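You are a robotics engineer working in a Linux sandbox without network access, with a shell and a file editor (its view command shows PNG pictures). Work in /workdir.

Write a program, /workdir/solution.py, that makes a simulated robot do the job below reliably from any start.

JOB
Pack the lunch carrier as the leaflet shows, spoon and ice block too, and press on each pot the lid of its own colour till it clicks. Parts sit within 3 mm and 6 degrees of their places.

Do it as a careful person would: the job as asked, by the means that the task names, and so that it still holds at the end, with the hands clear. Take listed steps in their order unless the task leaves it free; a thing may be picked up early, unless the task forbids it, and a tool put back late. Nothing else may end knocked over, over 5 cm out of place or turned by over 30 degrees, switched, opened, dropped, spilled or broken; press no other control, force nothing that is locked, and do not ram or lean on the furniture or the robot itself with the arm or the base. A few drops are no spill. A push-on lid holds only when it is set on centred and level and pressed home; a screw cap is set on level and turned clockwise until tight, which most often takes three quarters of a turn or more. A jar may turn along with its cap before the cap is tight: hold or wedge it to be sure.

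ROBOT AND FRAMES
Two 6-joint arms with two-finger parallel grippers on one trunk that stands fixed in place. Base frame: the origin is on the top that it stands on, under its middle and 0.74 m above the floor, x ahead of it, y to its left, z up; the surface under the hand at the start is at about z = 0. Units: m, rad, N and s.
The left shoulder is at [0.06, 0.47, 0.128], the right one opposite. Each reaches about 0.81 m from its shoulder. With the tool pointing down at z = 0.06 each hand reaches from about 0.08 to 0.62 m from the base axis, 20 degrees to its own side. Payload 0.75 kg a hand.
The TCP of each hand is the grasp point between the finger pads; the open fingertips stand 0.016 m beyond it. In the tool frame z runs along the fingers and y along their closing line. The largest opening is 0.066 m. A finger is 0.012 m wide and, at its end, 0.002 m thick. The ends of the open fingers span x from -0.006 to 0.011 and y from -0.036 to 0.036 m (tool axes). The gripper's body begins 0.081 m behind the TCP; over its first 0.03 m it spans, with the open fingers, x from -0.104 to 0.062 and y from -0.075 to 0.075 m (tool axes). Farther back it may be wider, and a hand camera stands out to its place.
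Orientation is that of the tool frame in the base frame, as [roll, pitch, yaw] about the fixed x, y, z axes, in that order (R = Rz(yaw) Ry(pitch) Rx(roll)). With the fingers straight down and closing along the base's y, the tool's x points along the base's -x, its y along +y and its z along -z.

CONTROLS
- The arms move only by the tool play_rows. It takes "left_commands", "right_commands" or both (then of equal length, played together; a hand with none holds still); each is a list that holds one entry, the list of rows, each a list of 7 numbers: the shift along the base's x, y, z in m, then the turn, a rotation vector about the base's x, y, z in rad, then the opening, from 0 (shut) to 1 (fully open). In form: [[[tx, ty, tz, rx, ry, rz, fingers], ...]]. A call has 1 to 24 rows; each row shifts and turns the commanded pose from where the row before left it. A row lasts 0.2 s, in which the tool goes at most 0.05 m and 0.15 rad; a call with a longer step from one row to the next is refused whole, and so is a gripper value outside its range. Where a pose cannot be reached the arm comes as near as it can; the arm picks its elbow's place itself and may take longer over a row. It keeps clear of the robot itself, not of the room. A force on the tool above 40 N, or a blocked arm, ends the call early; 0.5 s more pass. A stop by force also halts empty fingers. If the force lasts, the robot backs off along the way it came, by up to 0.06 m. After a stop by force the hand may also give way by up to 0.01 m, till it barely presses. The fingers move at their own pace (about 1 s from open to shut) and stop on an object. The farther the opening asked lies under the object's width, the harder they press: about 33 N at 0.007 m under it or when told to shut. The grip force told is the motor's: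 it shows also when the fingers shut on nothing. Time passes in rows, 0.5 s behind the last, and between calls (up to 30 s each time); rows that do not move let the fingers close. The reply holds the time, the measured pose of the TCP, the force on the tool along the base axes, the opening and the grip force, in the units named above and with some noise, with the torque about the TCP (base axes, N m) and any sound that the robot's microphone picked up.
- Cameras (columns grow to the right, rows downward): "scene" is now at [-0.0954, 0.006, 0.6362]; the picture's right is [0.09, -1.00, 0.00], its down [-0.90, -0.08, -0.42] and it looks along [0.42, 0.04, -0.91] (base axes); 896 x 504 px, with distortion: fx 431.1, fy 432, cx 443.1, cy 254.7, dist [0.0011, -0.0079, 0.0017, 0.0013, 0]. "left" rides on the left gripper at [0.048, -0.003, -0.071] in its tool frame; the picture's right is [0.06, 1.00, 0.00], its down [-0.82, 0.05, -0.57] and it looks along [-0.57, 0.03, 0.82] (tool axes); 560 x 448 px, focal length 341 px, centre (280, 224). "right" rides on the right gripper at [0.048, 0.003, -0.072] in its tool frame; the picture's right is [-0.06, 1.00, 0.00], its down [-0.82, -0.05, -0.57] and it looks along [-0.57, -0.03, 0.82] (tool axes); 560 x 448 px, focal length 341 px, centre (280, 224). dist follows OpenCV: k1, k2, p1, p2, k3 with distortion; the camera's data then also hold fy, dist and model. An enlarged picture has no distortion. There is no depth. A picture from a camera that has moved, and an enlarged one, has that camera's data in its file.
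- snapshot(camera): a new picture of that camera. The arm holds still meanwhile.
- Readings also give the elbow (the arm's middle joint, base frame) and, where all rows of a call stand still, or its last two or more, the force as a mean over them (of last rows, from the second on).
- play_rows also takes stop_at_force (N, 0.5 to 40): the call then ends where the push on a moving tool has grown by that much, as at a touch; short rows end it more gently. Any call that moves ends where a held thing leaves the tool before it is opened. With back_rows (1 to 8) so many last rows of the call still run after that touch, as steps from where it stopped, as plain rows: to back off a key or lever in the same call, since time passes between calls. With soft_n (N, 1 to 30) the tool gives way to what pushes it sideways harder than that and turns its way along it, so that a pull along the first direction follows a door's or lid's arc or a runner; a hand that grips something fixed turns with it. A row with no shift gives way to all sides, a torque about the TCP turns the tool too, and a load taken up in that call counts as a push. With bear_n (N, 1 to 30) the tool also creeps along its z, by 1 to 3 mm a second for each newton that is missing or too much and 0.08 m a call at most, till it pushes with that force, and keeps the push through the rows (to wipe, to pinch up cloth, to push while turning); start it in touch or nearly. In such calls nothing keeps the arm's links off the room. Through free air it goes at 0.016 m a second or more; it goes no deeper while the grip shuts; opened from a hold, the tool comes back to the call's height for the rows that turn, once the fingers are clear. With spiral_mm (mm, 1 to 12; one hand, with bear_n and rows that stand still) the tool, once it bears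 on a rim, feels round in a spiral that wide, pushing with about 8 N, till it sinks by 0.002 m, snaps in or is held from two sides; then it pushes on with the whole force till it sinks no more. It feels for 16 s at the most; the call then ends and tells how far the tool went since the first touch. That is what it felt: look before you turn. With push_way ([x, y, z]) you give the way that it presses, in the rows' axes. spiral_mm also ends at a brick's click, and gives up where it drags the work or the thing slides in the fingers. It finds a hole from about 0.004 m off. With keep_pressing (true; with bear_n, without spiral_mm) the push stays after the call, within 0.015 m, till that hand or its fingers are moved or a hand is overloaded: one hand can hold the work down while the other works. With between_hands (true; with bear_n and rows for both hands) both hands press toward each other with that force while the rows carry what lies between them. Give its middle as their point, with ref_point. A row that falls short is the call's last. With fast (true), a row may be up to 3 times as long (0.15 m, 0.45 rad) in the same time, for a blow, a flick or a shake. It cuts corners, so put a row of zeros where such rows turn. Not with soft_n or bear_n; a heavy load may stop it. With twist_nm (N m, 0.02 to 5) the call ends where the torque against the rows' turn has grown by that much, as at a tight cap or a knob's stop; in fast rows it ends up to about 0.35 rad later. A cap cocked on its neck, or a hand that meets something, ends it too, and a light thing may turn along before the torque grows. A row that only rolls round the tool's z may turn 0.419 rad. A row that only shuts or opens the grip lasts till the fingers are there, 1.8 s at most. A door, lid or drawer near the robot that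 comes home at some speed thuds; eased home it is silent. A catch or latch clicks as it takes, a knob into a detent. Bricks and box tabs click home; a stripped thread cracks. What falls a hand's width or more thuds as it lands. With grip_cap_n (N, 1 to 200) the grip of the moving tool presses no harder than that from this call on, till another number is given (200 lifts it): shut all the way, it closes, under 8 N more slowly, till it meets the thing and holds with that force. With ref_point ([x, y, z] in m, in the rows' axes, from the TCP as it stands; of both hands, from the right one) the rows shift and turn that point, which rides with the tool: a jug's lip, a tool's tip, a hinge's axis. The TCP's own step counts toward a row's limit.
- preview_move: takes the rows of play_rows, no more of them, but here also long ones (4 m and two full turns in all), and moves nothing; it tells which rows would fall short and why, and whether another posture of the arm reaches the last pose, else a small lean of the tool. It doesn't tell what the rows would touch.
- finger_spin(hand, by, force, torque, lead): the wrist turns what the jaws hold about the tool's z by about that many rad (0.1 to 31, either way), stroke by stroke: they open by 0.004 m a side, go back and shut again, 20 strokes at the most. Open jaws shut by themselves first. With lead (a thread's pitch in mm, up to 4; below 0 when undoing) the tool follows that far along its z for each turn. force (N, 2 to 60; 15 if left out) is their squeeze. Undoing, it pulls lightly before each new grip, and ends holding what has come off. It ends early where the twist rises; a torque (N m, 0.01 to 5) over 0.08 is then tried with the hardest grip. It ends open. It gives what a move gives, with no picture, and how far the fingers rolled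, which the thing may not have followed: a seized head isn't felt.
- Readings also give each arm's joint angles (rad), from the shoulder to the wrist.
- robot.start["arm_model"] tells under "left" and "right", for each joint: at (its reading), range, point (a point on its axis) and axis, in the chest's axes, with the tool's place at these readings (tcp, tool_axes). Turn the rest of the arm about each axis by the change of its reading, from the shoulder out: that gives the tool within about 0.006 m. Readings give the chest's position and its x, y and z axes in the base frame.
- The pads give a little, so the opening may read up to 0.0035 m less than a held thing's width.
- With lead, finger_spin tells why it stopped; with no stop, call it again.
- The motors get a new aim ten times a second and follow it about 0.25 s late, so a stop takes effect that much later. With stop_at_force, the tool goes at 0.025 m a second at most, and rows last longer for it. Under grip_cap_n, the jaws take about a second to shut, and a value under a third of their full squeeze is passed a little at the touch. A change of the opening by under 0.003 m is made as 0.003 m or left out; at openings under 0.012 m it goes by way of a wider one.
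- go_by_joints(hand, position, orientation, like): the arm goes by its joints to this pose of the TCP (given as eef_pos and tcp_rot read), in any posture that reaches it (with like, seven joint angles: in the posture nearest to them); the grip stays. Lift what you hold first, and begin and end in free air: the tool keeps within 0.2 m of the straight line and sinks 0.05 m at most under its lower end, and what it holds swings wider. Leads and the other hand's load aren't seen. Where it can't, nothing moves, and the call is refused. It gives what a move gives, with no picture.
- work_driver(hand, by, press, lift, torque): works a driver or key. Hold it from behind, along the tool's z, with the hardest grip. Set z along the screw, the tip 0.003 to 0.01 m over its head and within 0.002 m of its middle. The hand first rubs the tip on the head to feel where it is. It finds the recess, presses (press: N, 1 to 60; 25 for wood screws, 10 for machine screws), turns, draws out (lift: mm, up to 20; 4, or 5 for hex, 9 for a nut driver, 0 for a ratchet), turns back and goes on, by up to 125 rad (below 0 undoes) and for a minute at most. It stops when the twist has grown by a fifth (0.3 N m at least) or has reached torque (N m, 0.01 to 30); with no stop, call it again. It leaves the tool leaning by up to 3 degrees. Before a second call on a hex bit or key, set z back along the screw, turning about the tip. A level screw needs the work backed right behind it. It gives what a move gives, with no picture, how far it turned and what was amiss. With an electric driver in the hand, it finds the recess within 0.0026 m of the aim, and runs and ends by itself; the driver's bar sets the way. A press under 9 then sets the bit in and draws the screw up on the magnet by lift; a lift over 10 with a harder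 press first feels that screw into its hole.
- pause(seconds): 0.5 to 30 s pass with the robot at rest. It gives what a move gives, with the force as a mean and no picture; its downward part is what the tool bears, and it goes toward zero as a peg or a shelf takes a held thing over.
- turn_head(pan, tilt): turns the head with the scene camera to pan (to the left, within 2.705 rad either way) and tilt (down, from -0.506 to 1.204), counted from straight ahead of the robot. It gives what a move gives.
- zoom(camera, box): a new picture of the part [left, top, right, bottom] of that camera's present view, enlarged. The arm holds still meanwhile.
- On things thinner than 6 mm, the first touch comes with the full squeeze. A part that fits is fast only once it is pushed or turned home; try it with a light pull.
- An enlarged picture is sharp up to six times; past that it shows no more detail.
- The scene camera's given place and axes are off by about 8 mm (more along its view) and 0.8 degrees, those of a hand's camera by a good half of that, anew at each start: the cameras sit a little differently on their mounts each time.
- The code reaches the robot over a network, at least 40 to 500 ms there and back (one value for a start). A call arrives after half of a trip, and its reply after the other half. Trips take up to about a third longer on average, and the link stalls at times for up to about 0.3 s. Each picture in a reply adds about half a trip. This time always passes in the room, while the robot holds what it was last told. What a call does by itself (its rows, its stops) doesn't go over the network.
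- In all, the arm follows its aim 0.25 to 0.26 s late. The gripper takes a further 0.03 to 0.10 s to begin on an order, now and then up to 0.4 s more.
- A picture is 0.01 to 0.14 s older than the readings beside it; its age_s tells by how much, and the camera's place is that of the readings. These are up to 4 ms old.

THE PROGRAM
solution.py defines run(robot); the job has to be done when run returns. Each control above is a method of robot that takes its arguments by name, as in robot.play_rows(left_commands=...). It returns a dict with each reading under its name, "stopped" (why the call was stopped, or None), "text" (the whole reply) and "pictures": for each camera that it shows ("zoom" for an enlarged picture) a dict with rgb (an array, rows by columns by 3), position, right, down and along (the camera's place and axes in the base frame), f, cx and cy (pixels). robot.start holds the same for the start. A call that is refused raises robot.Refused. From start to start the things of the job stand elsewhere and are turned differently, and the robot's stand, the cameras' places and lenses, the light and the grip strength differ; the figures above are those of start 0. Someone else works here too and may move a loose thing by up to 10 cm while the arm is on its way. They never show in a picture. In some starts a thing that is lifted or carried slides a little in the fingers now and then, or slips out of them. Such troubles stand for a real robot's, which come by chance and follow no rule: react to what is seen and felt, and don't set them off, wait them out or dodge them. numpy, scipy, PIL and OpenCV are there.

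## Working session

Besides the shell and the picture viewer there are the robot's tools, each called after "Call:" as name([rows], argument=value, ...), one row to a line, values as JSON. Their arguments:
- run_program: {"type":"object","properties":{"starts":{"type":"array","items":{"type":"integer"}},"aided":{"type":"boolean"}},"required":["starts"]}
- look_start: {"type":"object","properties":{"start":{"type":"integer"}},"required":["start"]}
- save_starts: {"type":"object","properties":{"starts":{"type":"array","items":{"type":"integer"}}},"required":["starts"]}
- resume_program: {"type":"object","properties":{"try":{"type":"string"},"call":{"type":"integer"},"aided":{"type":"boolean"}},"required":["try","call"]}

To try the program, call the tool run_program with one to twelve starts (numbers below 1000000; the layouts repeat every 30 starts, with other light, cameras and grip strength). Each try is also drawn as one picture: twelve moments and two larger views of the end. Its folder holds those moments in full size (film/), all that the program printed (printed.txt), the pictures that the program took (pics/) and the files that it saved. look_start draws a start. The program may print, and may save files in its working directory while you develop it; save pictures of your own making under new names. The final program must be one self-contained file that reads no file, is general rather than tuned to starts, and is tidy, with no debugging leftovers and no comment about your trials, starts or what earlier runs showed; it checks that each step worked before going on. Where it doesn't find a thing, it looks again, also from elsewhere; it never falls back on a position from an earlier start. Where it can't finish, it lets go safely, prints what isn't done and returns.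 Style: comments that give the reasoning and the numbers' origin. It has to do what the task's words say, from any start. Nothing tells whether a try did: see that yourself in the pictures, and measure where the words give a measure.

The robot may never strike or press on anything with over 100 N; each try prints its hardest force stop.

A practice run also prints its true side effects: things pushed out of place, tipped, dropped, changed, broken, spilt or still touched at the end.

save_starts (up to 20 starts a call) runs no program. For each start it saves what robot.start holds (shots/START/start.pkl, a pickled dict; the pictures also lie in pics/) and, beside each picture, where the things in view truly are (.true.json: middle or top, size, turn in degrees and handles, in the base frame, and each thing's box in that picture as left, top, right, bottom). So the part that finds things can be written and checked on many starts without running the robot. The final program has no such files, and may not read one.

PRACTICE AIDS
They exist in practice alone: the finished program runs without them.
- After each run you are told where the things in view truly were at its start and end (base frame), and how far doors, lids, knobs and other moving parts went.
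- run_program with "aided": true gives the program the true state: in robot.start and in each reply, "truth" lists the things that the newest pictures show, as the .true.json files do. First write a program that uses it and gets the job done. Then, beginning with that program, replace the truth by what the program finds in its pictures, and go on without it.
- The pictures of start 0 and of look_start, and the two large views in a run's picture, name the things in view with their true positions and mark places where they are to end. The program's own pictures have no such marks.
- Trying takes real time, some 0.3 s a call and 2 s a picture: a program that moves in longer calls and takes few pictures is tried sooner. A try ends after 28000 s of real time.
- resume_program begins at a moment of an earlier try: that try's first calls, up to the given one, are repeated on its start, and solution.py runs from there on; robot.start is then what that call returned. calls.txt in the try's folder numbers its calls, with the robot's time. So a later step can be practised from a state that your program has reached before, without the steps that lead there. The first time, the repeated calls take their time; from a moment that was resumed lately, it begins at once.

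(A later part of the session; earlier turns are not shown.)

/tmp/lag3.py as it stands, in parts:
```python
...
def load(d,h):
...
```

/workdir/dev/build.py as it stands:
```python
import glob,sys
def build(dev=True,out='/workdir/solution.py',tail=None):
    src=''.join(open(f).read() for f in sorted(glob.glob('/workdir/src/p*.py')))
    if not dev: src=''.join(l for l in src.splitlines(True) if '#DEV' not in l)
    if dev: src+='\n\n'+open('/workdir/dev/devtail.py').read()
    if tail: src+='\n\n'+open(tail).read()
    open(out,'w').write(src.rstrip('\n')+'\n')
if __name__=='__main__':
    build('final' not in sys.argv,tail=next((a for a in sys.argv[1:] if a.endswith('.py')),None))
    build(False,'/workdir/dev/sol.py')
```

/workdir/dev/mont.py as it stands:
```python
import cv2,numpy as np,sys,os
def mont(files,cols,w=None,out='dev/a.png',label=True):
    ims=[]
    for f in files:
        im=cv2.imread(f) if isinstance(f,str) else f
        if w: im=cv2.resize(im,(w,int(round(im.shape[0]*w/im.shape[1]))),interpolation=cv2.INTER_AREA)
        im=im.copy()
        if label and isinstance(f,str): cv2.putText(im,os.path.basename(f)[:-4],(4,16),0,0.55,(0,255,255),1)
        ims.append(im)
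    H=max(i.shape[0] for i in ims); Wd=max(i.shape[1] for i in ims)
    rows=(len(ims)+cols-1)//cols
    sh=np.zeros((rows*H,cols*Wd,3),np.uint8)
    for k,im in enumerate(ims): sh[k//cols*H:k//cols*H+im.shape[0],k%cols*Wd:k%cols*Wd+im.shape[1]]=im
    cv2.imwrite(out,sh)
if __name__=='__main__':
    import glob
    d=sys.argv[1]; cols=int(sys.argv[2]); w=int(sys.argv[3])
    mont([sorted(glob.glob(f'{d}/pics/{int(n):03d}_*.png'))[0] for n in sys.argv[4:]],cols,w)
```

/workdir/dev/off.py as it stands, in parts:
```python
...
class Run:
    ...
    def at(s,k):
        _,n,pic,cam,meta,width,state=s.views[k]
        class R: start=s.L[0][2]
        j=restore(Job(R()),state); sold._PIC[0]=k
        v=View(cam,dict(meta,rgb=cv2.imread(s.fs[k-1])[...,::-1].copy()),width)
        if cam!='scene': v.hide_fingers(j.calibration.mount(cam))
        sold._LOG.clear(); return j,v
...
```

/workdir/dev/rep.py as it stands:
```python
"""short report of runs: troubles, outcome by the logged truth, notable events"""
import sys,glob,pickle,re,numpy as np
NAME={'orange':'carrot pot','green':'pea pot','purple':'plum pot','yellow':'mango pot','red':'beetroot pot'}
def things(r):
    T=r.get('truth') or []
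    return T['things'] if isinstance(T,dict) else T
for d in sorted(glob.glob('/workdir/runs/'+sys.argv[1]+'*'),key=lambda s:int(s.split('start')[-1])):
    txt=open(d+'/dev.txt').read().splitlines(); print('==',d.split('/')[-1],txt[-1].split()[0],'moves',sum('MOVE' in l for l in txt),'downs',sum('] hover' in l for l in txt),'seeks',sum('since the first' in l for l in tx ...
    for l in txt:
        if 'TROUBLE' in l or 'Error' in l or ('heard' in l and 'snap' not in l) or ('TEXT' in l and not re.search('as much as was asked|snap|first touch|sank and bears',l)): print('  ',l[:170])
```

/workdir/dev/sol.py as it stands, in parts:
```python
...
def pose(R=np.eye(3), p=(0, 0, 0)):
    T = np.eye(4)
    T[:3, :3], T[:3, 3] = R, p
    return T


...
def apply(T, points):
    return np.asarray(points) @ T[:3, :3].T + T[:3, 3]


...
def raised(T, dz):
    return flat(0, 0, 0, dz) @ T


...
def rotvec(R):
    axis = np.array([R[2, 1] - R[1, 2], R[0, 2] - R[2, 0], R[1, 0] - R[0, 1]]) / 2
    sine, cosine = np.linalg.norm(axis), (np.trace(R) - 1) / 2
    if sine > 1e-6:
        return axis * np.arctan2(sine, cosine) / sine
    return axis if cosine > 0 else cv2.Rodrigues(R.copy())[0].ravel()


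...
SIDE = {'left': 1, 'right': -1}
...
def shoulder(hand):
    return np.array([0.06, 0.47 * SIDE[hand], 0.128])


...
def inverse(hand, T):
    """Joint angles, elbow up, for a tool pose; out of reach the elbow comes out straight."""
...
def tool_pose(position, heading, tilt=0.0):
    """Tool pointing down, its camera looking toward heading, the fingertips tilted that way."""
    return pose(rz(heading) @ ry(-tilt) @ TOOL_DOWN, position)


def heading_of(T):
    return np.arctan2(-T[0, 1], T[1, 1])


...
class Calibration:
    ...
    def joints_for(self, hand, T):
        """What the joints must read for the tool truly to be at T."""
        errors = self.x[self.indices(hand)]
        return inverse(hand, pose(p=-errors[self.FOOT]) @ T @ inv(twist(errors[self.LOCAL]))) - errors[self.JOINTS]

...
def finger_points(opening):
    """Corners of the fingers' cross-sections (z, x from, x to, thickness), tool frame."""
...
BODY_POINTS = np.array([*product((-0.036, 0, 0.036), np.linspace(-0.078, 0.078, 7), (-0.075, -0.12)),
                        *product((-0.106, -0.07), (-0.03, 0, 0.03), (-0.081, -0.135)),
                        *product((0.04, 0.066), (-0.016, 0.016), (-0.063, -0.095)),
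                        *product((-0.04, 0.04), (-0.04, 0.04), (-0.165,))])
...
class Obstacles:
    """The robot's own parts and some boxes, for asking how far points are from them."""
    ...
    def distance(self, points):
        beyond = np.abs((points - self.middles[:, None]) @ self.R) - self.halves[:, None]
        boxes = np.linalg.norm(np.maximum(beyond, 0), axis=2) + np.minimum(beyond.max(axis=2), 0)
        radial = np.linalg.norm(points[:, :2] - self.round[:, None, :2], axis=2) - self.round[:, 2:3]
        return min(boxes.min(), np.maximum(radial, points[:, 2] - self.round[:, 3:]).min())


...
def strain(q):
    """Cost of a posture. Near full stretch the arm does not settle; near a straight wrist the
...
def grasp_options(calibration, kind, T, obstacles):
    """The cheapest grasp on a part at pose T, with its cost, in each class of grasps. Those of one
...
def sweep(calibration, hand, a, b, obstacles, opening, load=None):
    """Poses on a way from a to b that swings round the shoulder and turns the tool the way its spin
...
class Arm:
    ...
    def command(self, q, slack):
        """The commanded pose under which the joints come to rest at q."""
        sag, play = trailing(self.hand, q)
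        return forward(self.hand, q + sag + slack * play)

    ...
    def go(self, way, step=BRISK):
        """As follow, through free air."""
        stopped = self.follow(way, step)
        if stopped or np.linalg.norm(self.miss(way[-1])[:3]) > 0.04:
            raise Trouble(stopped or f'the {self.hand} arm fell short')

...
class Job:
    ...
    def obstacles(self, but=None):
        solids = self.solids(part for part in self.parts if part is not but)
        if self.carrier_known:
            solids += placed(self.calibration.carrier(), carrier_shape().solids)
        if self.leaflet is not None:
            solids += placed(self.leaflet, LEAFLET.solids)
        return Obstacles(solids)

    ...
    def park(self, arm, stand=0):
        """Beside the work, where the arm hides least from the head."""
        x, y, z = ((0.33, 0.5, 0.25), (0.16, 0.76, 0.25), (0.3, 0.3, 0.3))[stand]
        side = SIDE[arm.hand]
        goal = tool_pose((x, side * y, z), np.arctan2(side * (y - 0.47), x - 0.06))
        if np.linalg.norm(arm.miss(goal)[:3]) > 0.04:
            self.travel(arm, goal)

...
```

Call:
run_program(starts=[9,13,16,17,18,19,20,21,22,23], aided=true)

```text
start 9: the program ran to its end; ended at 554 s after 362 calls; force stops 0; side effects: none; picture: runs/018_start9/film.png
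truly, at the start (base frame, m): lunch carrier middle [0.258, -0.041, 0.014], turned -94.0 degrees; carrot pot middle [0.199, 0.196, 0.022], turned 87.0 degrees; pea pot middle [0.365, 0.322, 0.022], turned -43.0 degrees; plum pot middle [0.056, 0.108, 0.022], turned 130.0 degrees; mango pot middle [0.473, 0.313, 0.022], turned 171.0 degrees; beetroot pot middle [0.073, 0.269, 0.022], turned -170.0 degrees; ice block middle [0.27, 0.138, 0.032], turned 131.0 degrees; feeding spoon middle [0.342, -0.443, 0.006], turned 11.0 degrees; orange pot lid middle [0.228, -0.229, 0.007], turned -126.0 degrees; green pot lid middle [0.069, -0.092, 0.007], turned 52.0 degrees; purple pot lid middle [0.328, -0.283, 0.007], turned -158.0 degrees; yellow pot lid middle [0.178, -0.316, 0.007], turned -10.0 degrees; red pot lid middle [0.512, -0.324, 0.007], turned 98.0 degrees; leaflet middle [0.502, -0.044, 0.133], turned -93.0 degrees
truly, at the end (base frame, m): lunch carrier middle [0.259, -0.04, 0.014], turned -94.0 degrees; carrot pot middle [0.325, 0.036, 0.032], turned 85.0 degrees; pea pot middle [0.32, -0.044, 0.032], turned -94.0 degrees; plum pot middle [0.315, -0.123, 0.032], turned -94.0 degrees; mango pot middle [0.244, 0.041, 0.032], turned 86.0 degrees; beetroot pot middle [0.24, -0.037, 0.032], turned 176.0 degrees; ice block middle [0.234, -0.119, 0.042], turned -94.0 degrees; feeding spoon middle [0.177, -0.028, 0.024], turned -94.0 degrees; orange pot lid middle [0.325, 0.036, 0.052], turned -95.0 degrees; green pot lid middle [0.32, -0.044, 0.052], turned 176.0 degrees; purple pot lid middle [0.315, -0.123, 0.052], turned 176.0 degrees; yellow pot lid middle [0.244, 0.041, 0.052], turned -4.0 degrees; red pot lid middle [0.24, -0.037, 0.052], turned -94.0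 degrees
The carrier is packed.
real 599 cpu 14 pics 82

start 13: the program ran to its end; ended at 551 s after 346 calls; force stops 0; side effects: none; picture: runs/018_start13/film.png
truly, at the start (base frame, m): lunch carrier middle [0.253, -0.066, 0.014], turned -90.0 degrees; carrot pot middle [0.076, 0.296, 0.022], turned 130.0 degrees; pea pot middle [0.296, 0.383, 0.022], turned -90.0 degrees; plum pot middle [0.147, 0.109, 0.022], turned 120.0 degrees; mango pot middle [0.178, 0.266, 0.022], turned 90.0 degrees; beetroot pot middle [0.371, 0.239, 0.022], turned 21.0 degrees; ice block middle [0.399, 0.044, 0.032], turned -20.0 degrees; feeding spoon middle [0.471, -0.327, 0.006], turned 23.0 degrees; orange pot lid middle [0.345, -0.245, 0.007], turned -27.0 degrees; green pot lid middle [0.109, -0.289, 0.007], turned -151.0 degrees; purple pot lid middle [0.096, -0.049, 0.007], turned 105.0 degrees; yellow pot lid middle [0.289, -0.446, 0.007], turned 25.0 degrees; red pot lid middle [0.254, -0.347, 0.007], turned 5.0 degrees; leaflet middle [0.553, -0.05, 0.133], turned -93.0 degrees
truly, at the end (base frame, m): lunch carrier middle [0.253, -0.066, 0.014], turned -90.0 degrees; carrot pot middle [0.314, 0.016, 0.032], turned 91.0 degrees; pea pot middle [0.314, -0.066, 0.032], turned -90.0 degrees; plum pot middle [0.315, -0.146, 0.032], turned 91.0 degrees; mango pot middle [0.234, 0.014, 0.032], turned 90.0 degrees; beetroot pot middle [0.234, -0.065, 0.032], turned 1.0 degrees; ice block middle [0.234, -0.145, 0.042], turned -89.0 degrees; feeding spoon middle [0.17, -0.057, 0.024], turned -89.0 degrees; orange pot lid middle [0.314, 0.016, 0.052], turned 1.0 degrees; green pot lid middle [0.314, -0.066, 0.052], turned -90.0 degrees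; purple pot lid middle [0.315, -0.146, 0.052], turned -180.0 degrees; yellow pot lid middle [0.234, 0.014, 0.052], turned 90.0 degrees; red pot lid middle [0.234, -0.065, 0.052], turned 91.0 degrees
stopped in row 11 (left hand): the held thing left the tool; the commanded pose is now the measured one
the red pot has moved
The carrier is packed.
real 574 cpu 27 pics 89

start 16: the program ran to its end; ended at 590 s after 363 calls; force stops 0; side effects: none; picture: runs/018_start16/film.png
truly, at the start (base frame, m): lunch carrier middle [0.326, 0.029, 0.014], turned -93.0 degrees; carrot pot middle [0.232, 0.223, 0.022], turned -26.0 degrees; pea pot middle [0.41, 0.428, 0.022], turned -31.0 degrees; plum pot middle [0.134, 0.161, 0.022], turned 127.0 degrees; mango pot middle [0.376, 0.256, 0.022], turned -14.0 degrees; beetroot pot middle [0.17, 0.369, 0.022], turned -122.0 degrees; ice block middle [0.266, 0.322, 0.032], turned 96.0 degrees; feeding spoon middle [0.428, -0.341, 0.006], turned -41.0 degrees; orange pot lid middle [0.331, -0.148, 0.007], turned -85.0 degrees; green pot lid middle [0.221, -0.236, 0.007], turned 101.0 degrees; purple pot lid middle [0.31, -0.239, 0.007], turned 154.0 degrees; yellow pot lid middle [0.108, -0.119, 0.007], turned -106.0 degrees; red pot lid middle [0.433, -0.182, 0.007], turned -146.0 degrees; leaflet middle [0.6, 0.013, 0.133], turned -87.0 degrees
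truly, at the end (base frame, m): lunch carrier middle [0.326, 0.029, 0.014], turned -93.0 degrees; carrot pot middle [0.392, 0.106, 0.032], turned -3.0 degrees; pea pot middle [0.387, 0.026, 0.032], turned -93.0 degrees; plum pot middle [0.383, -0.055, 0.032], turned -92.0 degrees; mango pot middle [0.311, 0.11, 0.032], turned -93.0 degrees; beetroot pot middle [0.308, 0.031, 0.032], turned 177.0 degrees; ice block middle [0.303, -0.049, 0.042], turned -93.0 degrees; feeding spoon middle [0.244, 0.039, 0.024], turned -93.0 degrees; orange pot lid middle [0.392, 0.106, 0.052], turned -3.0 degrees; green pot lid middle [0.387, 0.026, 0.052], turned 87.0 degrees; purple pot lid middle [0.383, -0.055, 0.052], turned 178.0 degrees; yellow pot lid middle [0.311, 0.11, 0.052], turned 87.0 degrees; red pot lid middle [0.308, 0.031, 0.052], turned -93.0 degrees
The carrier is packed.
real 618 cpu 27 pics 87

start 17: the program ran to its end; ended at 670 s after 379 calls; force stops 0; side effects: none; picture: runs/018_start17/film.png
truly, at the start (base frame, m): lunch carrier middle [0.207, -0.028, 0.014], turned -167.0 degrees; carrot pot middle [0.26, 0.166, 0.022], turned -148.0 degrees; pea pot middle [0.32, 0.374, 0.022], turned -119.0 degrees; plum pot middle [0.315, 0.252, 0.022], turned 156.0 degrees; mango pot middle [0.447, 0.273, 0.022], turned 170.0 degrees; beetroot pot middle [0.452, 0.117, 0.022], turned -93.0 degrees; ice block middle [0.206, 0.276, 0.032], turned 119.0 degrees; feeding spoon middle [0.386, -0.391, 0.006], turned -111.0 degrees; orange pot lid middle [0.349, -0.214, 0.007], turned -101.0 degrees; green pot lid middle [0.212, -0.298, 0.007], turned 88.0 degrees; purple pot lid middle [0.431, -0.084, 0.007], turned 79.0 degrees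; yellow pot lid middle [0.437, -0.184, 0.007], turned 53.0 degrees; red pot lid middle [0.535, -0.31, 0.007], turned 172.0 degrees; leaflet middle [0.596, 0.019, 0.133], turned -89.0 degrees
truly, at the end (base frame, m): lunch carrier middle [0.207, -0.028, 0.014], turned -167.0 degrees; carrot pot middle [0.3, -0.068, 0.032], turned -167.0 degrees; pea pot middle [0.222, -0.087, 0.032], turned -167.0 degrees; plum pot middle [0.143, -0.106, 0.032], turned 103.0 degrees; mango pot middle [0.281, 0.009, 0.032], turned -167.0 degrees; beetroot pot middle [0.203, -0.009, 0.032], turned -76.0 degrees; ice block middle [0.124, -0.029, 0.042], turned 13.0 degrees; feeding spoon middle [0.194, 0.055, 0.024], turned -167.0 degrees; orange pot lid middle [0.3, -0.068, 0.052], turned -167.0 degrees; green pot lid middle [0.222, -0.087, 0.052], turned 104.0 degrees; purple pot lid middle [0.143, -0.106, 0.052], turned 103.0 degrees; yellow pot lid middle [0.281, 0.009, 0.052], turned 103.0 degrees; red pot lid middle [0.203, -0.009, 0.052], turned -76.0 degrees
The carrier is packed.
real 697 cpu 18 pics 87

start 18: the program ran to its end; ended at 651 s after 365 calls; force stops 0; side effects: none; picture: runs/018_start18/film.png
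truly, at the start (base frame, m): lunch carrier middle [0.276, 0.046, 0.014], turned -92.0 degrees; carrot pot middle [0.421, 0.277, 0.022], turned 169.0 degrees; pea pot middle [0.067, 0.163, 0.022], turned 98.0 degrees; plum pot middle [0.339, 0.247, 0.022], turned 61.0 degrees; mango pot middle [0.223, 0.41, 0.022], turned 145.0 degrees; beetroot pot middle [0.453, 0.4, 0.022], turned -110.0 degrees; ice block middle [0.261, 0.269, 0.032], turned -24.0 degrees; feeding spoon middle [0.359, -0.304, 0.006], turned -101.0 degrees; orange pot lid middle [0.309, -0.136, 0.007], turned -73.0 degrees; green pot lid middle [0.207, -0.29, 0.007], turned -11.0 degrees; purple pot lid middle [0.499, -0.316, 0.007], turned -76.0 degrees; yellow pot lid middle [0.195, -0.165, 0.007], turned 31.0 degrees; red pot lid middle [0.463, -0.141, 0.007], turned 1.0 degrees; leaflet middle [0.612, 0.029, 0.133], turned -89.0 degrees
truly, at the end (base frame, m): lunch carrier middle [0.277, 0.048, 0.014], turned -92.0 degrees; carrot pot middle [0.341, 0.127, 0.032], turned 88.0 degrees; pea pot middle [0.338, 0.047, 0.032], turned 88.0 degrees; plum pot middle [0.336, -0.033, 0.032], turned -2.0 degrees; mango pot middle [0.259, 0.128, 0.032], turned 88.0 degrees; beetroot pot middle [0.257, 0.05, 0.032], turned 178.0 degrees; ice block middle [0.254, -0.03, 0.042], turned -92.0 degrees; feeding spoon middle [0.195, 0.057, 0.024], turned -92.0 degrees; orange pot lid middle [0.341, 0.127, 0.052], turned -92.0 degrees; green pot lid middle [0.338, 0.047, 0.052], turned 88.0 degrees; purple pot lid middle [0.336, -0.033, 0.052], turned -2.0 degrees; yellow pot lid middle [0.259, 0.128, 0.052], turned 88.0 degrees; red pot lid middle [0.257, 0.05, 0.052], turned 178.0 degrees
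The carrier is packed.
real 690 cpu 17 pics 83

start 19: the program ran to its end; ended at 530 s after 338 calls; force stops 0; side effects: none; picture: runs/018_start19/film.png
truly, at the start (base frame, m): lunch carrier middle [0.232, 0.074, 0.014], turned -11.0 degrees; carrot pot middle [-0.024, 0.243, 0.022], turned -105.0 degrees; pea pot middle [0.278, 0.477, 0.022], turned -2.0 degrees; plum pot middle [0.039, 0.327, 0.022], turned 4.0 degrees; mango pot middle [0.358, 0.393, 0.022], turned 13.0 degrees; beetroot pot middle [0.256, 0.265, 0.022], turned 128.0 degrees; ice block middle [0.122, 0.283, 0.032], turned 71.0 degrees; feeding spoon middle [0.399, -0.239, 0.006], turned -151.0 degrees; orange pot lid middle [0.115, -0.132, 0.007], turned 79.0 degrees; green pot lid middle [0.369, -0.356, 0.007], turned 90.0 degrees; purple pot lid middle [0.235, -0.124, 0.007], turned 168.0 degrees; yellow pot lid middle [0.261, -0.319, 0.007], turned 76.0 degrees; red pot lid middle [0.174, -0.235, 0.007], turned 30.0 degrees; leaflet middle [0.546, 0.04, 0.133], turned -90.0 degrees
truly, at the end (base frame, m): lunch carrier middle [0.232, 0.074, 0.014], turned -11.0 degrees; carrot pot middle [0.164, 0.15, 0.032], turned -101.0 degrees; pea pot middle [0.243, 0.135, 0.032], turned -101.0 degrees; plum pot middle [0.321, 0.12, 0.032], turned 79.0 degrees; mango pot middle [0.15, 0.07, 0.032], turned -101.0 degrees; beetroot pot middle [0.228, 0.055, 0.032], turned 79.0 degrees; ice block middle [0.306, 0.04, 0.042], turned 169.0 degrees; feeding spoon middle [0.21, -0.006, 0.024], turned -11.0 degrees; orange pot lid middle [0.164, 0.15, 0.052], turned 79.0 degrees; green pot lid middle [0.243, 0.135, 0.052], turned 79.0 degrees; purple pot lid middle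 [0.321, 0.12, 0.052], turned 79.0 degrees; yellow pot lid middle [0.15, 0.07, 0.052], turned 79.0 degrees; red pot lid middle [0.228, 0.055, 0.052], turned 79.0 degrees
The carrier is packed.
real 542 cpu 12 pics 82

start 20: the program ran to its end; ended at 552 s after 351 calls; force stops 0; side effects: none; picture: runs/018_start20/film.png
truly, at the start (base frame, m): lunch carrier middle [0.345, -0.055, 0.014], turned -4.0 degrees; carrot pot middle [0.125, 0.266, 0.022], turned 80.0 degrees; pea pot middle [0.241, 0.208, 0.022], turned -143.0 degrees; plum pot middle [0.144, 0.028, 0.022], turned -18.0 degrees; mango pot middle [0.248, 0.114, 0.022], turned 124.0 degrees; beetroot pot middle [0.42, 0.119, 0.022], turned 133.0 degrees; ice block middle [0.568, 0.184, 0.032], turned 74.0 degrees; feeding spoon middle [0.382, -0.484, 0.006], turned -131.0 degrees; orange pot lid middle [0.147, -0.354, 0.007], turned 142.0 degrees; green pot lid middle [0.182, -0.224, 0.007], turned -97.0 degrees; purple pot lid middle [0.317, -0.325, 0.007], turned -151.0 degrees; yellow pot lid middle [0.442, -0.233, 0.007], turned 1.0 degrees; red pot lid middle [0.143, -0.108, 0.007], turned -85.0 degrees; leaflet middle [0.608, -0.118, 0.133], turned -92.0 degrees
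truly, at the end (base frame, m): lunch carrier middle [0.345, -0.055, 0.014], turned -4.0 degrees; carrot pot middle [0.27, 0.012, 0.032], turned 86.0 degrees; pea pot middle [0.349, 0.007, 0.032], turned -94.0 degrees; plum pot middle [0.43, 0.002, 0.032], turned -94.0 degrees; mango pot middle [0.264, -0.068, 0.032], turned -94.0 degrees; beetroot pot middle [0.344, -0.073, 0.032], turned 87.0 degrees; ice block middle [0.423, -0.079, 0.042], turned -4.0 degrees; feeding spoon middle [0.334, -0.136, 0.024], turned -4.0 degrees; orange pot lid middle [0.27, 0.012, 0.052], turned 86.0 degrees; green pot lid middle [0.349, 0.007, 0.052], turned 176.0 degrees; purple pot lid middle [0.43, 0.002, 0.052], turned 86.0 degrees; yellow pot lid middle [0.264, -0.068, 0.052], turned -4.0 degrees; red pot lid middle [0.344, -0.073, 0.052], turned -93.0 degrees
The carrier is packed.
real 585 cpu 22 pics 83

start 21: the program ran to its end; ended at 725 s after 392 calls; force stops 0; side effects: none; picture: runs/018_start21/film.png
truly, at the start (base frame, m): lunch carrier middle [0.364, -0.045, 0.014], turned -91.0 degrees; carrot pot middle [0.242, 0.189, 0.022], turned -5.0 degrees; pea pot middle [0.144, 0.104, 0.022], turned -114.0 degrees; plum pot middle [0.208, 0.294, 0.022], turned 34.0 degrees; mango pot middle [0.356, 0.228, 0.022], turned -104.0 degrees; beetroot pot middle [0.476, 0.236, 0.022], turned -171.0 degrees; ice block middle [0.353, 0.154, 0.032], turned -61.0 degrees; feeding spoon middle [0.546, -0.368, 0.006], turned 93.0 degrees; orange pot lid middle [0.439, -0.247, 0.007], turned 121.0 degrees; green pot lid middle [0.124, -0.153, 0.007], turned -132.0 degrees; purple pot lid middle [0.419, -0.359, 0.007], turned -79.0 degrees;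 yellow pot lid middle [0.06, -0.249, 0.007], turned 137.0 degrees; red pot lid middle [0.298, -0.302, 0.007], turned 112.0 degrees; leaflet middle [0.593, -0.053, 0.133], turned -90.0 degrees
truly, at the end (base frame, m): lunch carrier middle [0.364, -0.044, 0.014], turned -91.0 degrees; carrot pot middle [0.427, 0.036, 0.032], turned -1.0 degrees; pea pot middle [0.424, -0.046, 0.032], turned -91.0 degrees; plum pot middle [0.424, -0.124, 0.032], turned -1.0 degrees; mango pot middle [0.345, 0.035, 0.032], turned -91.0 degrees; beetroot pot middle [0.346, -0.043, 0.032], turned -1.0 degrees; ice block middle [0.344, -0.124, 0.042], turned -92.0 degrees; feeding spoon middle [0.281, -0.038, 0.024], turned -91.0 degrees; orange pot lid middle [0.427, 0.036, 0.052], turned 179.0 degrees; green pot lid middle [0.424, -0.046, 0.052], turned -91.0 degrees; purple pot lid middle [0.424, -0.124, 0.052], turned -1.0 degrees; yellow pot lid middle [0.345, 0.035, 0.052], turned -91.0 degrees; red pot lid middle [0.346, -0.043, 0.052], turned 179.0 degrees
The carrier is packed.
real 732 cpu 32 pics 92

start 22: the program ran to its end; ended at 544 s after 333 calls; force stops 0; side effects: none; picture: runs/018_start22/film.png
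truly, at the start (base frame, m): lunch carrier middle [0.306, 0.0, 0.014], turned -90.0 degrees; carrot pot middle [0.17, 0.174, 0.022], turned -77.0 degrees; pea pot middle [0.259, 0.218, 0.022], turned -88.0 degrees; plum pot middle [0.456, -0.046, 0.022], turned -87.0 degrees; mango pot middle [0.047, 0.169, 0.022], turned -84.0 degrees; beetroot pot middle [0.363, 0.386, 0.022], turned 82.0 degrees; ice block middle [0.087, 0.252, 0.032], turned 150.0 degrees; feeding spoon middle [0.352, -0.364, 0.006], turned -43.0 degrees; orange pot lid middle [0.143, 0.014, 0.007], turned -108.0 degrees; green pot lid middle [0.271, -0.25, 0.007], turned -18.0 degrees; purple pot lid middle [0.097, -0.108, 0.007], turned 152.0 degrees; yellow pot lid middle [0.171, -0.333, 0.007], turned 175.0 degrees; red pot lid middle [0.152, -0.232, 0.007], turned 7.0 degrees; leaflet middle [0.604, -0.017, 0.133], turned -89.0 degrees
truly, at the end (base frame, m): lunch carrier middle [0.306, 0.001, 0.014], turned -90.0 degrees; carrot pot middle [0.368, 0.081, 0.032], turned -90.0 degrees; pea pot middle [0.368, 0.001, 0.032], turned -90.0 degrees; plum pot middle [0.367, -0.08, 0.032], turned 0.0 degrees; mango pot middle [0.287, 0.08, 0.032], turned -90.0 degrees; beetroot pot middle [0.287, 0.0, 0.032], turned 0.0 degrees; ice block middle [0.286, -0.08, 0.042], turned -90.0 degrees; feeding spoon middle [0.224, 0.006, 0.024], turned -90.0 degrees; orange pot lid middle [0.368, 0.081, 0.052], turned -180.0 degrees; green pot lid middle [0.368, 0.001, 0.052], turned 0.0 degrees; purple pot lid middle [0.367, -0.08, 0.052], turned -90.0 degrees; yellow pot lid middle [0.287, 0.08, 0.052], turned 0.0 degrees; red pot lid middle [0.287, 0.0, 0.052], turned 0.0 degrees
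the green lid has moved
The carrier is packed.
real 560 cpu 17 pics 80

start 23: the program ran to its end; ended at 729 s after 455 calls; force stops 0; side effects: none; picture: runs/018_start23/film.png
truly, at the start (base frame, m): lunch carrier middle [0.325, -0.108, 0.014], turned -90.0 degrees; carrot pot middle [0.092, 0.241, 0.022], turned 39.0 degrees; pea pot middle [0.223, 0.27, 0.022], turned -133.0 degrees; plum pot middle [0.103, -0.173, 0.022], turned 157.0 degrees; mango pot middle [0.265, 0.096, 0.022], turned -137.0 degrees; beetroot pot middle [0.432, 0.068, 0.022], turned -102.0 degrees; ice block middle [0.303, 0.194, 0.032], turned 49.0 degrees; feeding spoon middle [0.474, -0.512, 0.006], turned 170.0 degrees; orange pot lid middle [0.242, -0.346, 0.007], turned -180.0 degrees; green pot lid middle [0.145, -0.062, 0.007], turned 37.0 degrees; purple pot lid middle [0.081, -0.285, 0.007], turned -178.0 degrees; yellow pot lid middle [0.214, -0.474, 0.007], turned 136.0 degrees; red pot lid middle [0.326, -0.394, 0.007], turned 28.0 degrees; leaflet middle [0.602, -0.079, 0.133], turned -93.0 degrees
truly, at the end (base frame, m): lunch carrier middle [0.325, -0.108, 0.014], turned -90.0 degrees; carrot pot middle [0.387, -0.027, 0.032], turned -180.0 degrees; pea pot middle [0.385, -0.109, 0.032], turned -180.0 degrees; plum pot middle [0.388, -0.187, 0.032], turned 90.0 degrees; mango pot middle [0.306, -0.027, 0.032], turned -180.0 degrees; beetroot pot middle [0.307, -0.107, 0.032], turned -180.0 degrees; ice block middle [0.306, -0.188, 0.042], turned -90.0 degrees; feeding spoon middle [0.242, -0.102, 0.024], turned -90.0 degrees; orange pot lid middle [0.387, -0.027, 0.052], turned -90.0 degrees; green pot lid middle [0.385,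 -0.109, 0.052], turned 90.0 degrees; purple pot lid middle [0.388, -0.187, 0.052], turned 90.0 degrees; yellow pot lid middle [0.214, -0.474, 0.007], turned 136.0 degrees; red pot lid middle [0.307, -0.107, 0.052], turned 90.0 degrees
the orange pot has moved
the right arm fell short
the fingers met something at the yellow lid
the right arm fell short
the fingers met something at the yellow lid
the fingers met something at the yellow lid
the fingers met something at the yellow lid
the right arm fell short
Not done: yellow lid
real 755 cpu 61 pics 113
```

```bash
cd /workdir; ls runs/018_start23; python dev/rep.py 018 | cut -c1-150; awk '/MOVE yellow lid/{f=1} f' runs/018_start23/dev.txt | head -30 | cut -c1-230
```

```text
calls.txt
dev.txt
film
film.png
log.pkl
pics
printed.txt
solution.py
== 018_start9 [362] moves 12 downs 12 seeks 0 snaps 5
== 018_start13 [346] moves 14 downs 12 seeks 0 snaps 5
   [42]   TEXT stopped in row 11 (left hand): the held thing left the tool; the commanded pose is now the measured one
   [42] TROUBLE stopped in row 11 (left hand): the held thing left the tool; the commanded pose is now the measured one
   [116] TROUBLE the red pot has moved
== 018_start16 [363] moves 13 downs 13 seeks 0 snaps 5
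== 018_start17 [379] moves 12 downs 14 seeks 1 snaps 5
== 018_start18 [365] moves 12 downs 12 seeks 0 snaps 5
== 018_start19 [338] moves 12 downs 12 seeks 0 snaps 5
== 018_start20 [351] moves 13 downs 12 seeks 0 snaps 5
== 018_start21 [392] moves 14 downs 13 seeks 0 snaps 5
== 018_start22 [333] moves 13 downs 12 seeks 0 snaps 5
   [145] TROUBLE the green lid has moved
== 018_start23 [455] moves 21 downs 11 seeks 0 snaps 4
   [16] TROUBLE the orange pot has moved
   [250] TROUBLE the right arm fell short
   [269] TROUBLE the fingers met something at the yellow lid
   [279] TROUBLE the right arm fell short
   [299] TROUBLE the fingers met something at the yellow lid
   [319] TROUBLE the fingers met something at the yellow lid
   [339] TROUBLE the fingers met something at the yellow lid
   [348] TROUBLE the right arm fell short
[246] MOVE yellow lid right 0.68 8 [ 0.296 -0.03   0.045]
[247]   mv r n16 dq [  2  -3  15  -3 -14   9] miss [-1.5 -0.3 -3.6] [-4  0 -8] F [ 3.3 -0.3  0.1] 
[248]   mv r n4 dq [ -1  29  14   3 -40  -7] miss [ 2.   0.1 -8.3] [2 1 2] F [-0.4 -0.6  1.4] 
[249]   fit yellow lid pic63 0.97 n156 d [ 2.1 -3.4 -0.1] [  1   0 -74]
[250]   mv r n9 dq [ -43  161   53   16 -214    5] miss [ 12.7  -7.1 -41. ] [  3   1 -72] F [ 0.6 -0.3  2.5] 
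[250] TROUBLE the right arm fell short
[251]   mv r n3 dq [-3  4 -4  4  4 -2] miss [0.3 0.2 0.6] [ 4  4 -2] F [ 1.1  0.3 -2.6] 
[252]   mv r n7 dq [  0 -18  11   0  -3  -3] miss [-3.6  0.4  1.8] [ -2 -10   3] F [-3.9  0.8 -3. ] 
[254]   fit carrier pic64 0.58 n88 d [0.1 0.2 0.3] [ 0  0 -1]
[254] survey 0 True []
[254] MOVE yellow lid right 0.66 8 [ 0.296 -0.03   0.045]
[255]   mv r n7 dq [ 2 16 -1  1 -6  2] miss [ 1.1  0.2 -2.3] [ 1 10 -1] F [ 2.9 -0.9  1.2] 
[256]   mv r n4 dq [  0  11   1   3 -13  -1] miss [ 1.8  0.3 -2.2] [ 2 -1 -2] F [ 0.9 -0.6  2.4] 
[257]   fit yellow lid pic65 0.94 n157 d [-0.  -2.4 -0.1] [  0   0 -76]
[258]   mv r n8 dq [ -51  132   43   14 -177    7] miss [ 10.2  -8.  -33.5] [  2  -2 -78] F [ 0.9 -1.   2.3] 
[259]   mv r n8 dq [ -50  140   47   14 -192    1] miss [ 10.5  -8.1 -36. ] [  2  -4 -73] F [-0.6  0.2  1.8] 
[260]   mv r n8 dq [ -50  140   47   15 -192    2] miss [ 10.5  -8.  -36. ] [  2  -4 -73] F [ 0.1 -0.7  1.2] 
[261]   mv r n8 dq [ -50  140   47   15 -191    2] miss [ 10.6  -8.  -35.9] [  2  -4 -73] F [ 0.1 -1.   2.2] 
[262]   mv r n8 dq [ -49  140   46   15 -190    2] miss [ 10.7  -8.  -35.7] [  2  -4 -73] F [-1.  -0.7  2.7] 
[263]   mv r n8 dq [ -49  140   46   15 -190    2] miss [ 10.7  -8.  -35.7] [  2  -4 -73] F [-0.6  0.1  2.7] 
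[264]   mv r n8 dq [ -49  140   46   14 -191    3] miss [ 10.8  -8.  -35.6] [  1  -4 -73] F [-0.9 -1.   1.9] 
[265]   fit yellow lid pic66 0.99 n169 d [-0.   0.3  0.2] [ 0  0 -1]
[266]   mv r n12 dq [ -42  200   85   24 -291   -4] miss [  9.1  -6.2 -54.8] [  3  -6 -74] F [-0.6  0.5  1.1] 
[267]   mv r n12 dq [ -42  200   85   24 -291   -4] miss [  9.2  -6.2 -54.8] [  3  -6 -74] F [ 0.1 -0.1  2.4] 
[268]   mv r n12 dq [ -43  200   85   24 -291   -4] miss [  9.3  -6.3 -54.7] [  3  -6 -74] F [-1.   0.   2.4] 
[269]   mv r n12 dq [ -43  200   84   24 -290   -4] miss [  9.3  -6.3 -54.6] [  3  -6 -74] F [ 0.1 -0.4  0.8] 
[269] TROUBLE the fingers met something at the yellow lid
[270]   mv r n4 dq [ 2 -3  4  3  1 -4] miss [-1.5  1.  -0.6] [3 2 5] F [ 0.5 -0.5 -3.1] 
[271]   mv r n7 dq [  2 -18   7  -2   6   6] miss [-4.8  0.5  2.8] [-3 -4 -4] F [-4.   1.2 -2.8] 
[273]   fit carrier pic67 0.59 n89 d [ 0.  -0.   0.3] [ 0  0 -1]
```

```bash
cd /workdir/dev; python - <<'E'
from off import *
r=Run('018_start23')
for n in (250,266): print(r.calls[n][4]['text'][:900].split('truth')[0]); print()
j,v=r.at(66); a=j.arms['right']; print(np.round(a.q,2)); T=a.tool; print(T.round(3)); print(np.degrees(heading_of(T)))
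p=[p for p in j.parts if str(p)=='yellow lid'][0]
o=grasp_options(j.calibration,'lid',p.pose,j.obstacles(p))
for k,(c,g) in o.items(): 
    t=p.pose@g.tool; print(k[0],round(np.degrees(k[2])),round(c,2),round(np.degrees(heading_of(t))),np.round(j.calibration.joints_for('right',t),2))
E
```

```text
clock: 426.7
left_eef_pos: [0.3348, 0.5008, 0.2538]
left_tcp_rot: [-3.115, 0.012, -3.014]
left_contact_force: [-0.2, 0.3, 0.5]
left_ft_torque: [0.0, -0.01, 0.0]
left_width: 0.0642
left_finger_force: 0.1
left_joint angles: [-0.131, -0.278, 0.0, 1.778, 0.026, 1.63, -0.002]
left_elbow: [0.035, 0.467, 0.433]
right_eef_pos: [0.2074, -0.4708, 0.0852]
right_tcp_rot: [3.119, -0.136, 2.415]
right_contact_force: [0.6, -0.3, 2.5]
right_ft_torque: [0.06, 0.13, 0.0]
right_width: 0.066
right_finger_force: 0.0
right_joint angles: [-0.133, -0.536, 0.0, 2.567, 0.101, 1.213, 0.553]
right_elbow: [-0.0411, -0.4561, 0.4159]
right hand out of reach, approached as far as the arm can: row 1 (row 1: the arm would meet the robot's body; short by 0.004 m and 0.0 rad)
right joints allow a turn about the tool's z of: [0.0, -1.92]
chest position: [-0.0, -0.0001, 0.1279]
chest axes: [[1.0, 0.0, 0.0], [0.0, 1.0, 0.0], 

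clock: 443.9
left_eef_pos: [0.3348, 0.5008, 0.2538]
left_tcp_rot: [-3.115, 0.012, -3.014]
left_contact_force: [0.2, -0.1, 0.8]
left_ft_torque: [-0.03, 0.01, 0.01]
left_width: 0.0642
left_finger_force: 0.1
left_joint angles: [-0.131, -0.278, 0.0, 1.778, 0.026, 1.628, -0.002]
left_elbow: [0.035, 0.467, 0.433]
right_eef_pos: [0.209, -0.4703, 0.0763]
right_tcp_rot: [3.124, -0.141, 2.414]
right_contact_force: [-0.6, 0.5, 1.1]
right_ft_torque: [-0.02, 0.13, -0.03]
right_width: 0.066
right_finger_force: 0.0
right_joint angles: [-0.129, -0.506, 0.0, 2.583, 0.103, 1.175, 0.555]
right_elbow: [-0.033, -0.458, 0.419]
right hand out of reach, approached as far as the arm can: row 1 (row 1: the arm would meet the robot's body; short by 0.005 m and 0.0 rad)
right joints allow a turn about the tool's z of: [0.0, -1.92]
chest position: [-0.0, -0.0001, 0.1279]
chest axes: [[1.0, 0.0, 0.0], [0.0, 1.0, 0.0]

[-0.13 -0.51  2.58  0.1   1.17  0.55]
[[-0.756  0.645 -0.111  0.198]
 [ 0.639  0.764  0.089 -0.473]
 [ 0.142 -0.004 -0.99   0.076]
 [ 0.     0.     0.     1.   ]]
-40.14874573784822
right 0 4.65 136 [-0.02 -0.43  2.75  0.02  0.8  -2.37]
right 8 1.17 -134 [ 0.08 -0.34  2.69 -0.09  0.88  2.52]
right -8 0.45 -44 [-0.17 -0.31  2.67  0.13  0.88  0.55]
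right 15 0.92 -134 [ 0.17 -0.25  2.63 -0.16  0.96  2.65]
right -15 0.45 -44 [-0.25 -0.21  2.61  0.18  0.96  0.44]
right 22 0.86 -134 [ 0.24 -0.15  2.57 -0.21  1.05  2.75]
right -22 0.66 -44 [-0.3  -0.11  2.55  0.22  1.05  0.36]
right 29 1.18 -134 [ 0.29 -0.05  2.52 -0.24  1.13  2.82]
right 38 2.16 136 [-0.38  0.09  2.42  0.28  1.25 -2.89]
```

View /workdir/runs/018_start23/film.png

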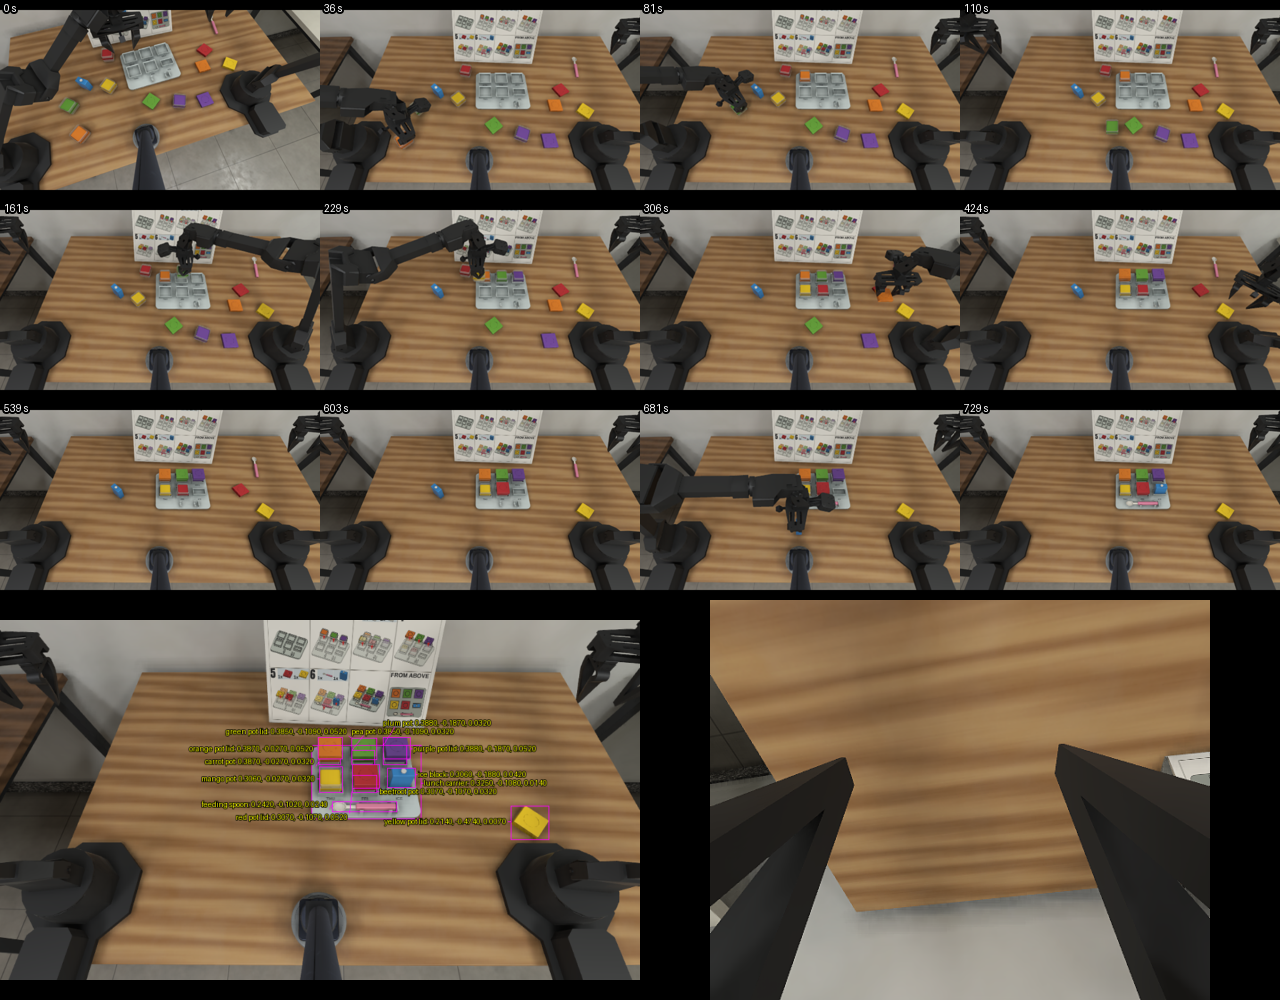

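```bash
cd /workdir; cat > /tmp/exp_probe.py <<'E'
def _run(robot):
    job=Job(robot); rng=np.random.default_rng(1); out=[]; ob=Obstacles([])
    for hand in SIDE:
        arm=job.arms[hand]; job.park(job.arms['left']); job.park(job.arms['right']); s=SIDE[hand]
        arm.go(sweep(job.calibration,hand,arm.tool,tool_pose((.27,s*.3,.2),-s*.6),ob,.066)); n=0
        while n<330:
            if n<200:
                b=rng.uniform(-2,.6)*s; r=rng.uniform(.11,.24); p=shoulder(hand)[:2]+r*np.array([np.cos(b),np.sin(b)])
            else:
                b=rng.uniform(-.6,2.)*s; r=rng.uniform(.07,.2); p=r*np.array([np.cos(b),np.sin(b)])
            T=tool_pose((*p,rng.choice([.02,.05,.12])),rng.uniform(-np.pi,np.pi),rng.uniform(-.6,.6)); q=inverse(hand,T)
            if not np.isfinite(strain(q)) or strain(q)>3: continue
            d=ob.distance(apply(T,np.vstack([BODY_POINTS,finger_points(.066)])))
            if not -.005<d<.06: continue
            way=sweep(job.calibration,hand,arm.tool,raised(T,max(0,.2-T[2,3])),ob,.066); way=way[::max(1,len(way)//8)][:-1]+[way[-1],T]
            rows=[]; c=arm.command(arm.q,arm.slack)
            for w in way: rows.append([*map(float,np.r_[w[:3,3]-c[:3,3],rotvec(w[:3,:3]@c[:3,:3].T)]),1.0]); c=w
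            try: t=robot.preview_move(**{hand+'_commands':[rows]})['text']
            except robot.Refused as e: t='REF '+str(e)
            out.append((hand,T,q,d,len(rows),t)); n+=1
    _pk.dump(out,open('probe.pkl','wb')); print(out[0][-1][:600])
E
python dev/build.py /tmp/exp_probe.py
```

```text
(no output)
```

Call:
run_program(starts=[23], aided=true)

```text
start 23: the program ran to its end; ended at 124 s after 665 calls; force stops 0; side effects: none; picture: runs/019_start23/film.png
truly, at the start (base frame, m): lunch carrier middle [0.325, -0.108, 0.014], turned -90.0 degrees; carrot pot middle [0.092, 0.241, 0.022], turned 39.0 degrees; pea pot middle [0.223, 0.27, 0.022], turned -133.0 degrees; plum pot middle [0.103, -0.173, 0.022], turned 157.0 degrees; mango pot middle [0.265, 0.096, 0.022], turned -137.0 degrees; beetroot pot middle [0.432, 0.068, 0.022], turned -102.0 degrees; ice block middle [0.303, 0.194, 0.032], turned 49.0 degrees; feeding spoon middle [0.474, -0.512, 0.006], turned 170.0 degrees; orange pot lid middle [0.242, -0.346, 0.007], turned -180.0 degrees; green pot lid middle [0.145, -0.062, 0.007], turned 37.0 degrees; purple pot lid middle [0.081, -0.285, 0.007], turned -178.0 degrees; yellow pot lid middle [0.214, -0.474, 0.007], turned 136.0 degrees; red pot lid middle [0.326, -0.394, 0.007], turned 28.0 degrees; leaflet middle [0.602, -0.079, 0.133], turned -93.0 degrees
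truly, at the end (base frame, m): lunch carrier middle [0.325, -0.108, 0.014], turned -90.0 degrees; carrot pot middle [0.092, 0.241, 0.022], turned 39.0 degrees; pea pot middle [0.223, 0.27, 0.022], turned -133.0 degrees; plum pot middle [0.103, -0.173, 0.022], turned 157.0 degrees; mango pot middle [0.265, 0.096, 0.022], turned -137.0 degrees; beetroot pot middle [0.432, 0.068, 0.022], turned -102.0 degrees; ice block middle [0.303, 0.194, 0.032], turned 49.0 degrees; feeding spoon middle [0.474, -0.512, 0.006], turned 170.0 degrees; orange pot lid middle [0.242, -0.346, 0.007], turned -180.0 degrees; green pot lid middle [0.145, -0.062, 0.007], turned 37.0 degrees; purple pot lid middle [0.081, -0.285, 0.007], turned -178.0 degrees; yellow pot lid middle [0.214, -0.474, 0.007], turned 136.0 degrees; red pot lid middle [0.326, -0.394, 0.007], turned 28.0 degrees; leaflet middle [0.602, -0.079, 0.133], turned -93.0 degrees
every row is in reach
real 117 cpu 4 pics 0
```

```bash
cd /workdir/dev; python - <<'E'
import pickle,re,collections,numpy as np
O=pickle.load(open('/workdir/runs/019_start23/probe.pkl','rb'))
C=collections.Counter(re.sub(r'[\d.]+','#',o[-1])[:170] for o in O)
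for t,c in C.most_common(8): print(c,t)
print([o[-1] for o in O if 'body' in o[-1]][:2])
for part,sel in (('foot',lambda i:i%330<200),('mast',lambda i:i%330>=200)):
    d=np.array([o[3] for i,o in enumerate(O) if sel(i)]); bad=np.array(['every row' not in o[-1] for i,o in enumerate(O) if sel(i)])
    print(part,[(round(a,3),int(bad[(d>=a)&(d<a+.008)].sum()),int(((d>=a)&(d<a+.008)).sum())) for a in np.arange(-.005,.06,.008).tolist()])
E
```

```text
548 every row is in reach
23 left hand would fall short: row # (row #: the arm would meet the robot's body; short by # m and # rad; no clear posture reaches the last pose from here)
23 left hand would fall short: row # (row #: the arm would meet the robot's body; short by # m and # rad; no clear posture reaches the last pose from here; it does with the 
21 right hand would fall short: row # (row #: the arm would meet the robot's body; short by # m and # rad; no clear posture reaches the last pose from here)
18 right hand would fall short: row # (row #: the arm would meet the robot's body; short by # m and # rad; no clear posture reaches the last pose from here; it does with the
9 right hand would fall short: row # (row #: joint # at its end (# is at the shoulder); short by # m and # rad; another posture of the arm reaches the last pose)
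4 left hand would fall short: row # (row #: joint # at its end (# is at the shoulder); short by # m and # rad; another posture of the arm reaches the last pose)
4 right hand would fall short: row #, # (row #: joint # at its end (# is at the shoulder); short by # m and # rad; another posture of the arm reaches the last pose)
["left hand would fall short: row 16 (row 16: the arm would meet the robot's body; short by 0.075 m and 0.0 rad; no clear posture reaches the last pose from here)", "left hand would fall short: row 16 (row 16: the arm would meet the robot's body; short by 0.037 m and 0.0 rad; no clear posture reaches the last pose from here; it does with the tool turned by [0.087, 0.244, 0.0] rad about the base axes)"]
foot [(-0.005, 24, 43), (0.003, 27, 45), (0.011, 19, 58), (0.019, 11, 46), (0.027, 0, 50), (0.035, 0, 59), (0.043, 0, 44), (0.051, 0, 51), (0.059, 0, 4)]
mast [(-0.005, 10, 41), (0.003, 6, 35), (0.011, 5, 27), (0.019, 1, 30), (0.027, 2, 28), (0.035, 2, 33), (0.043, 0, 29), (0.051, 5, 33), (0.059, 0, 4)]
```

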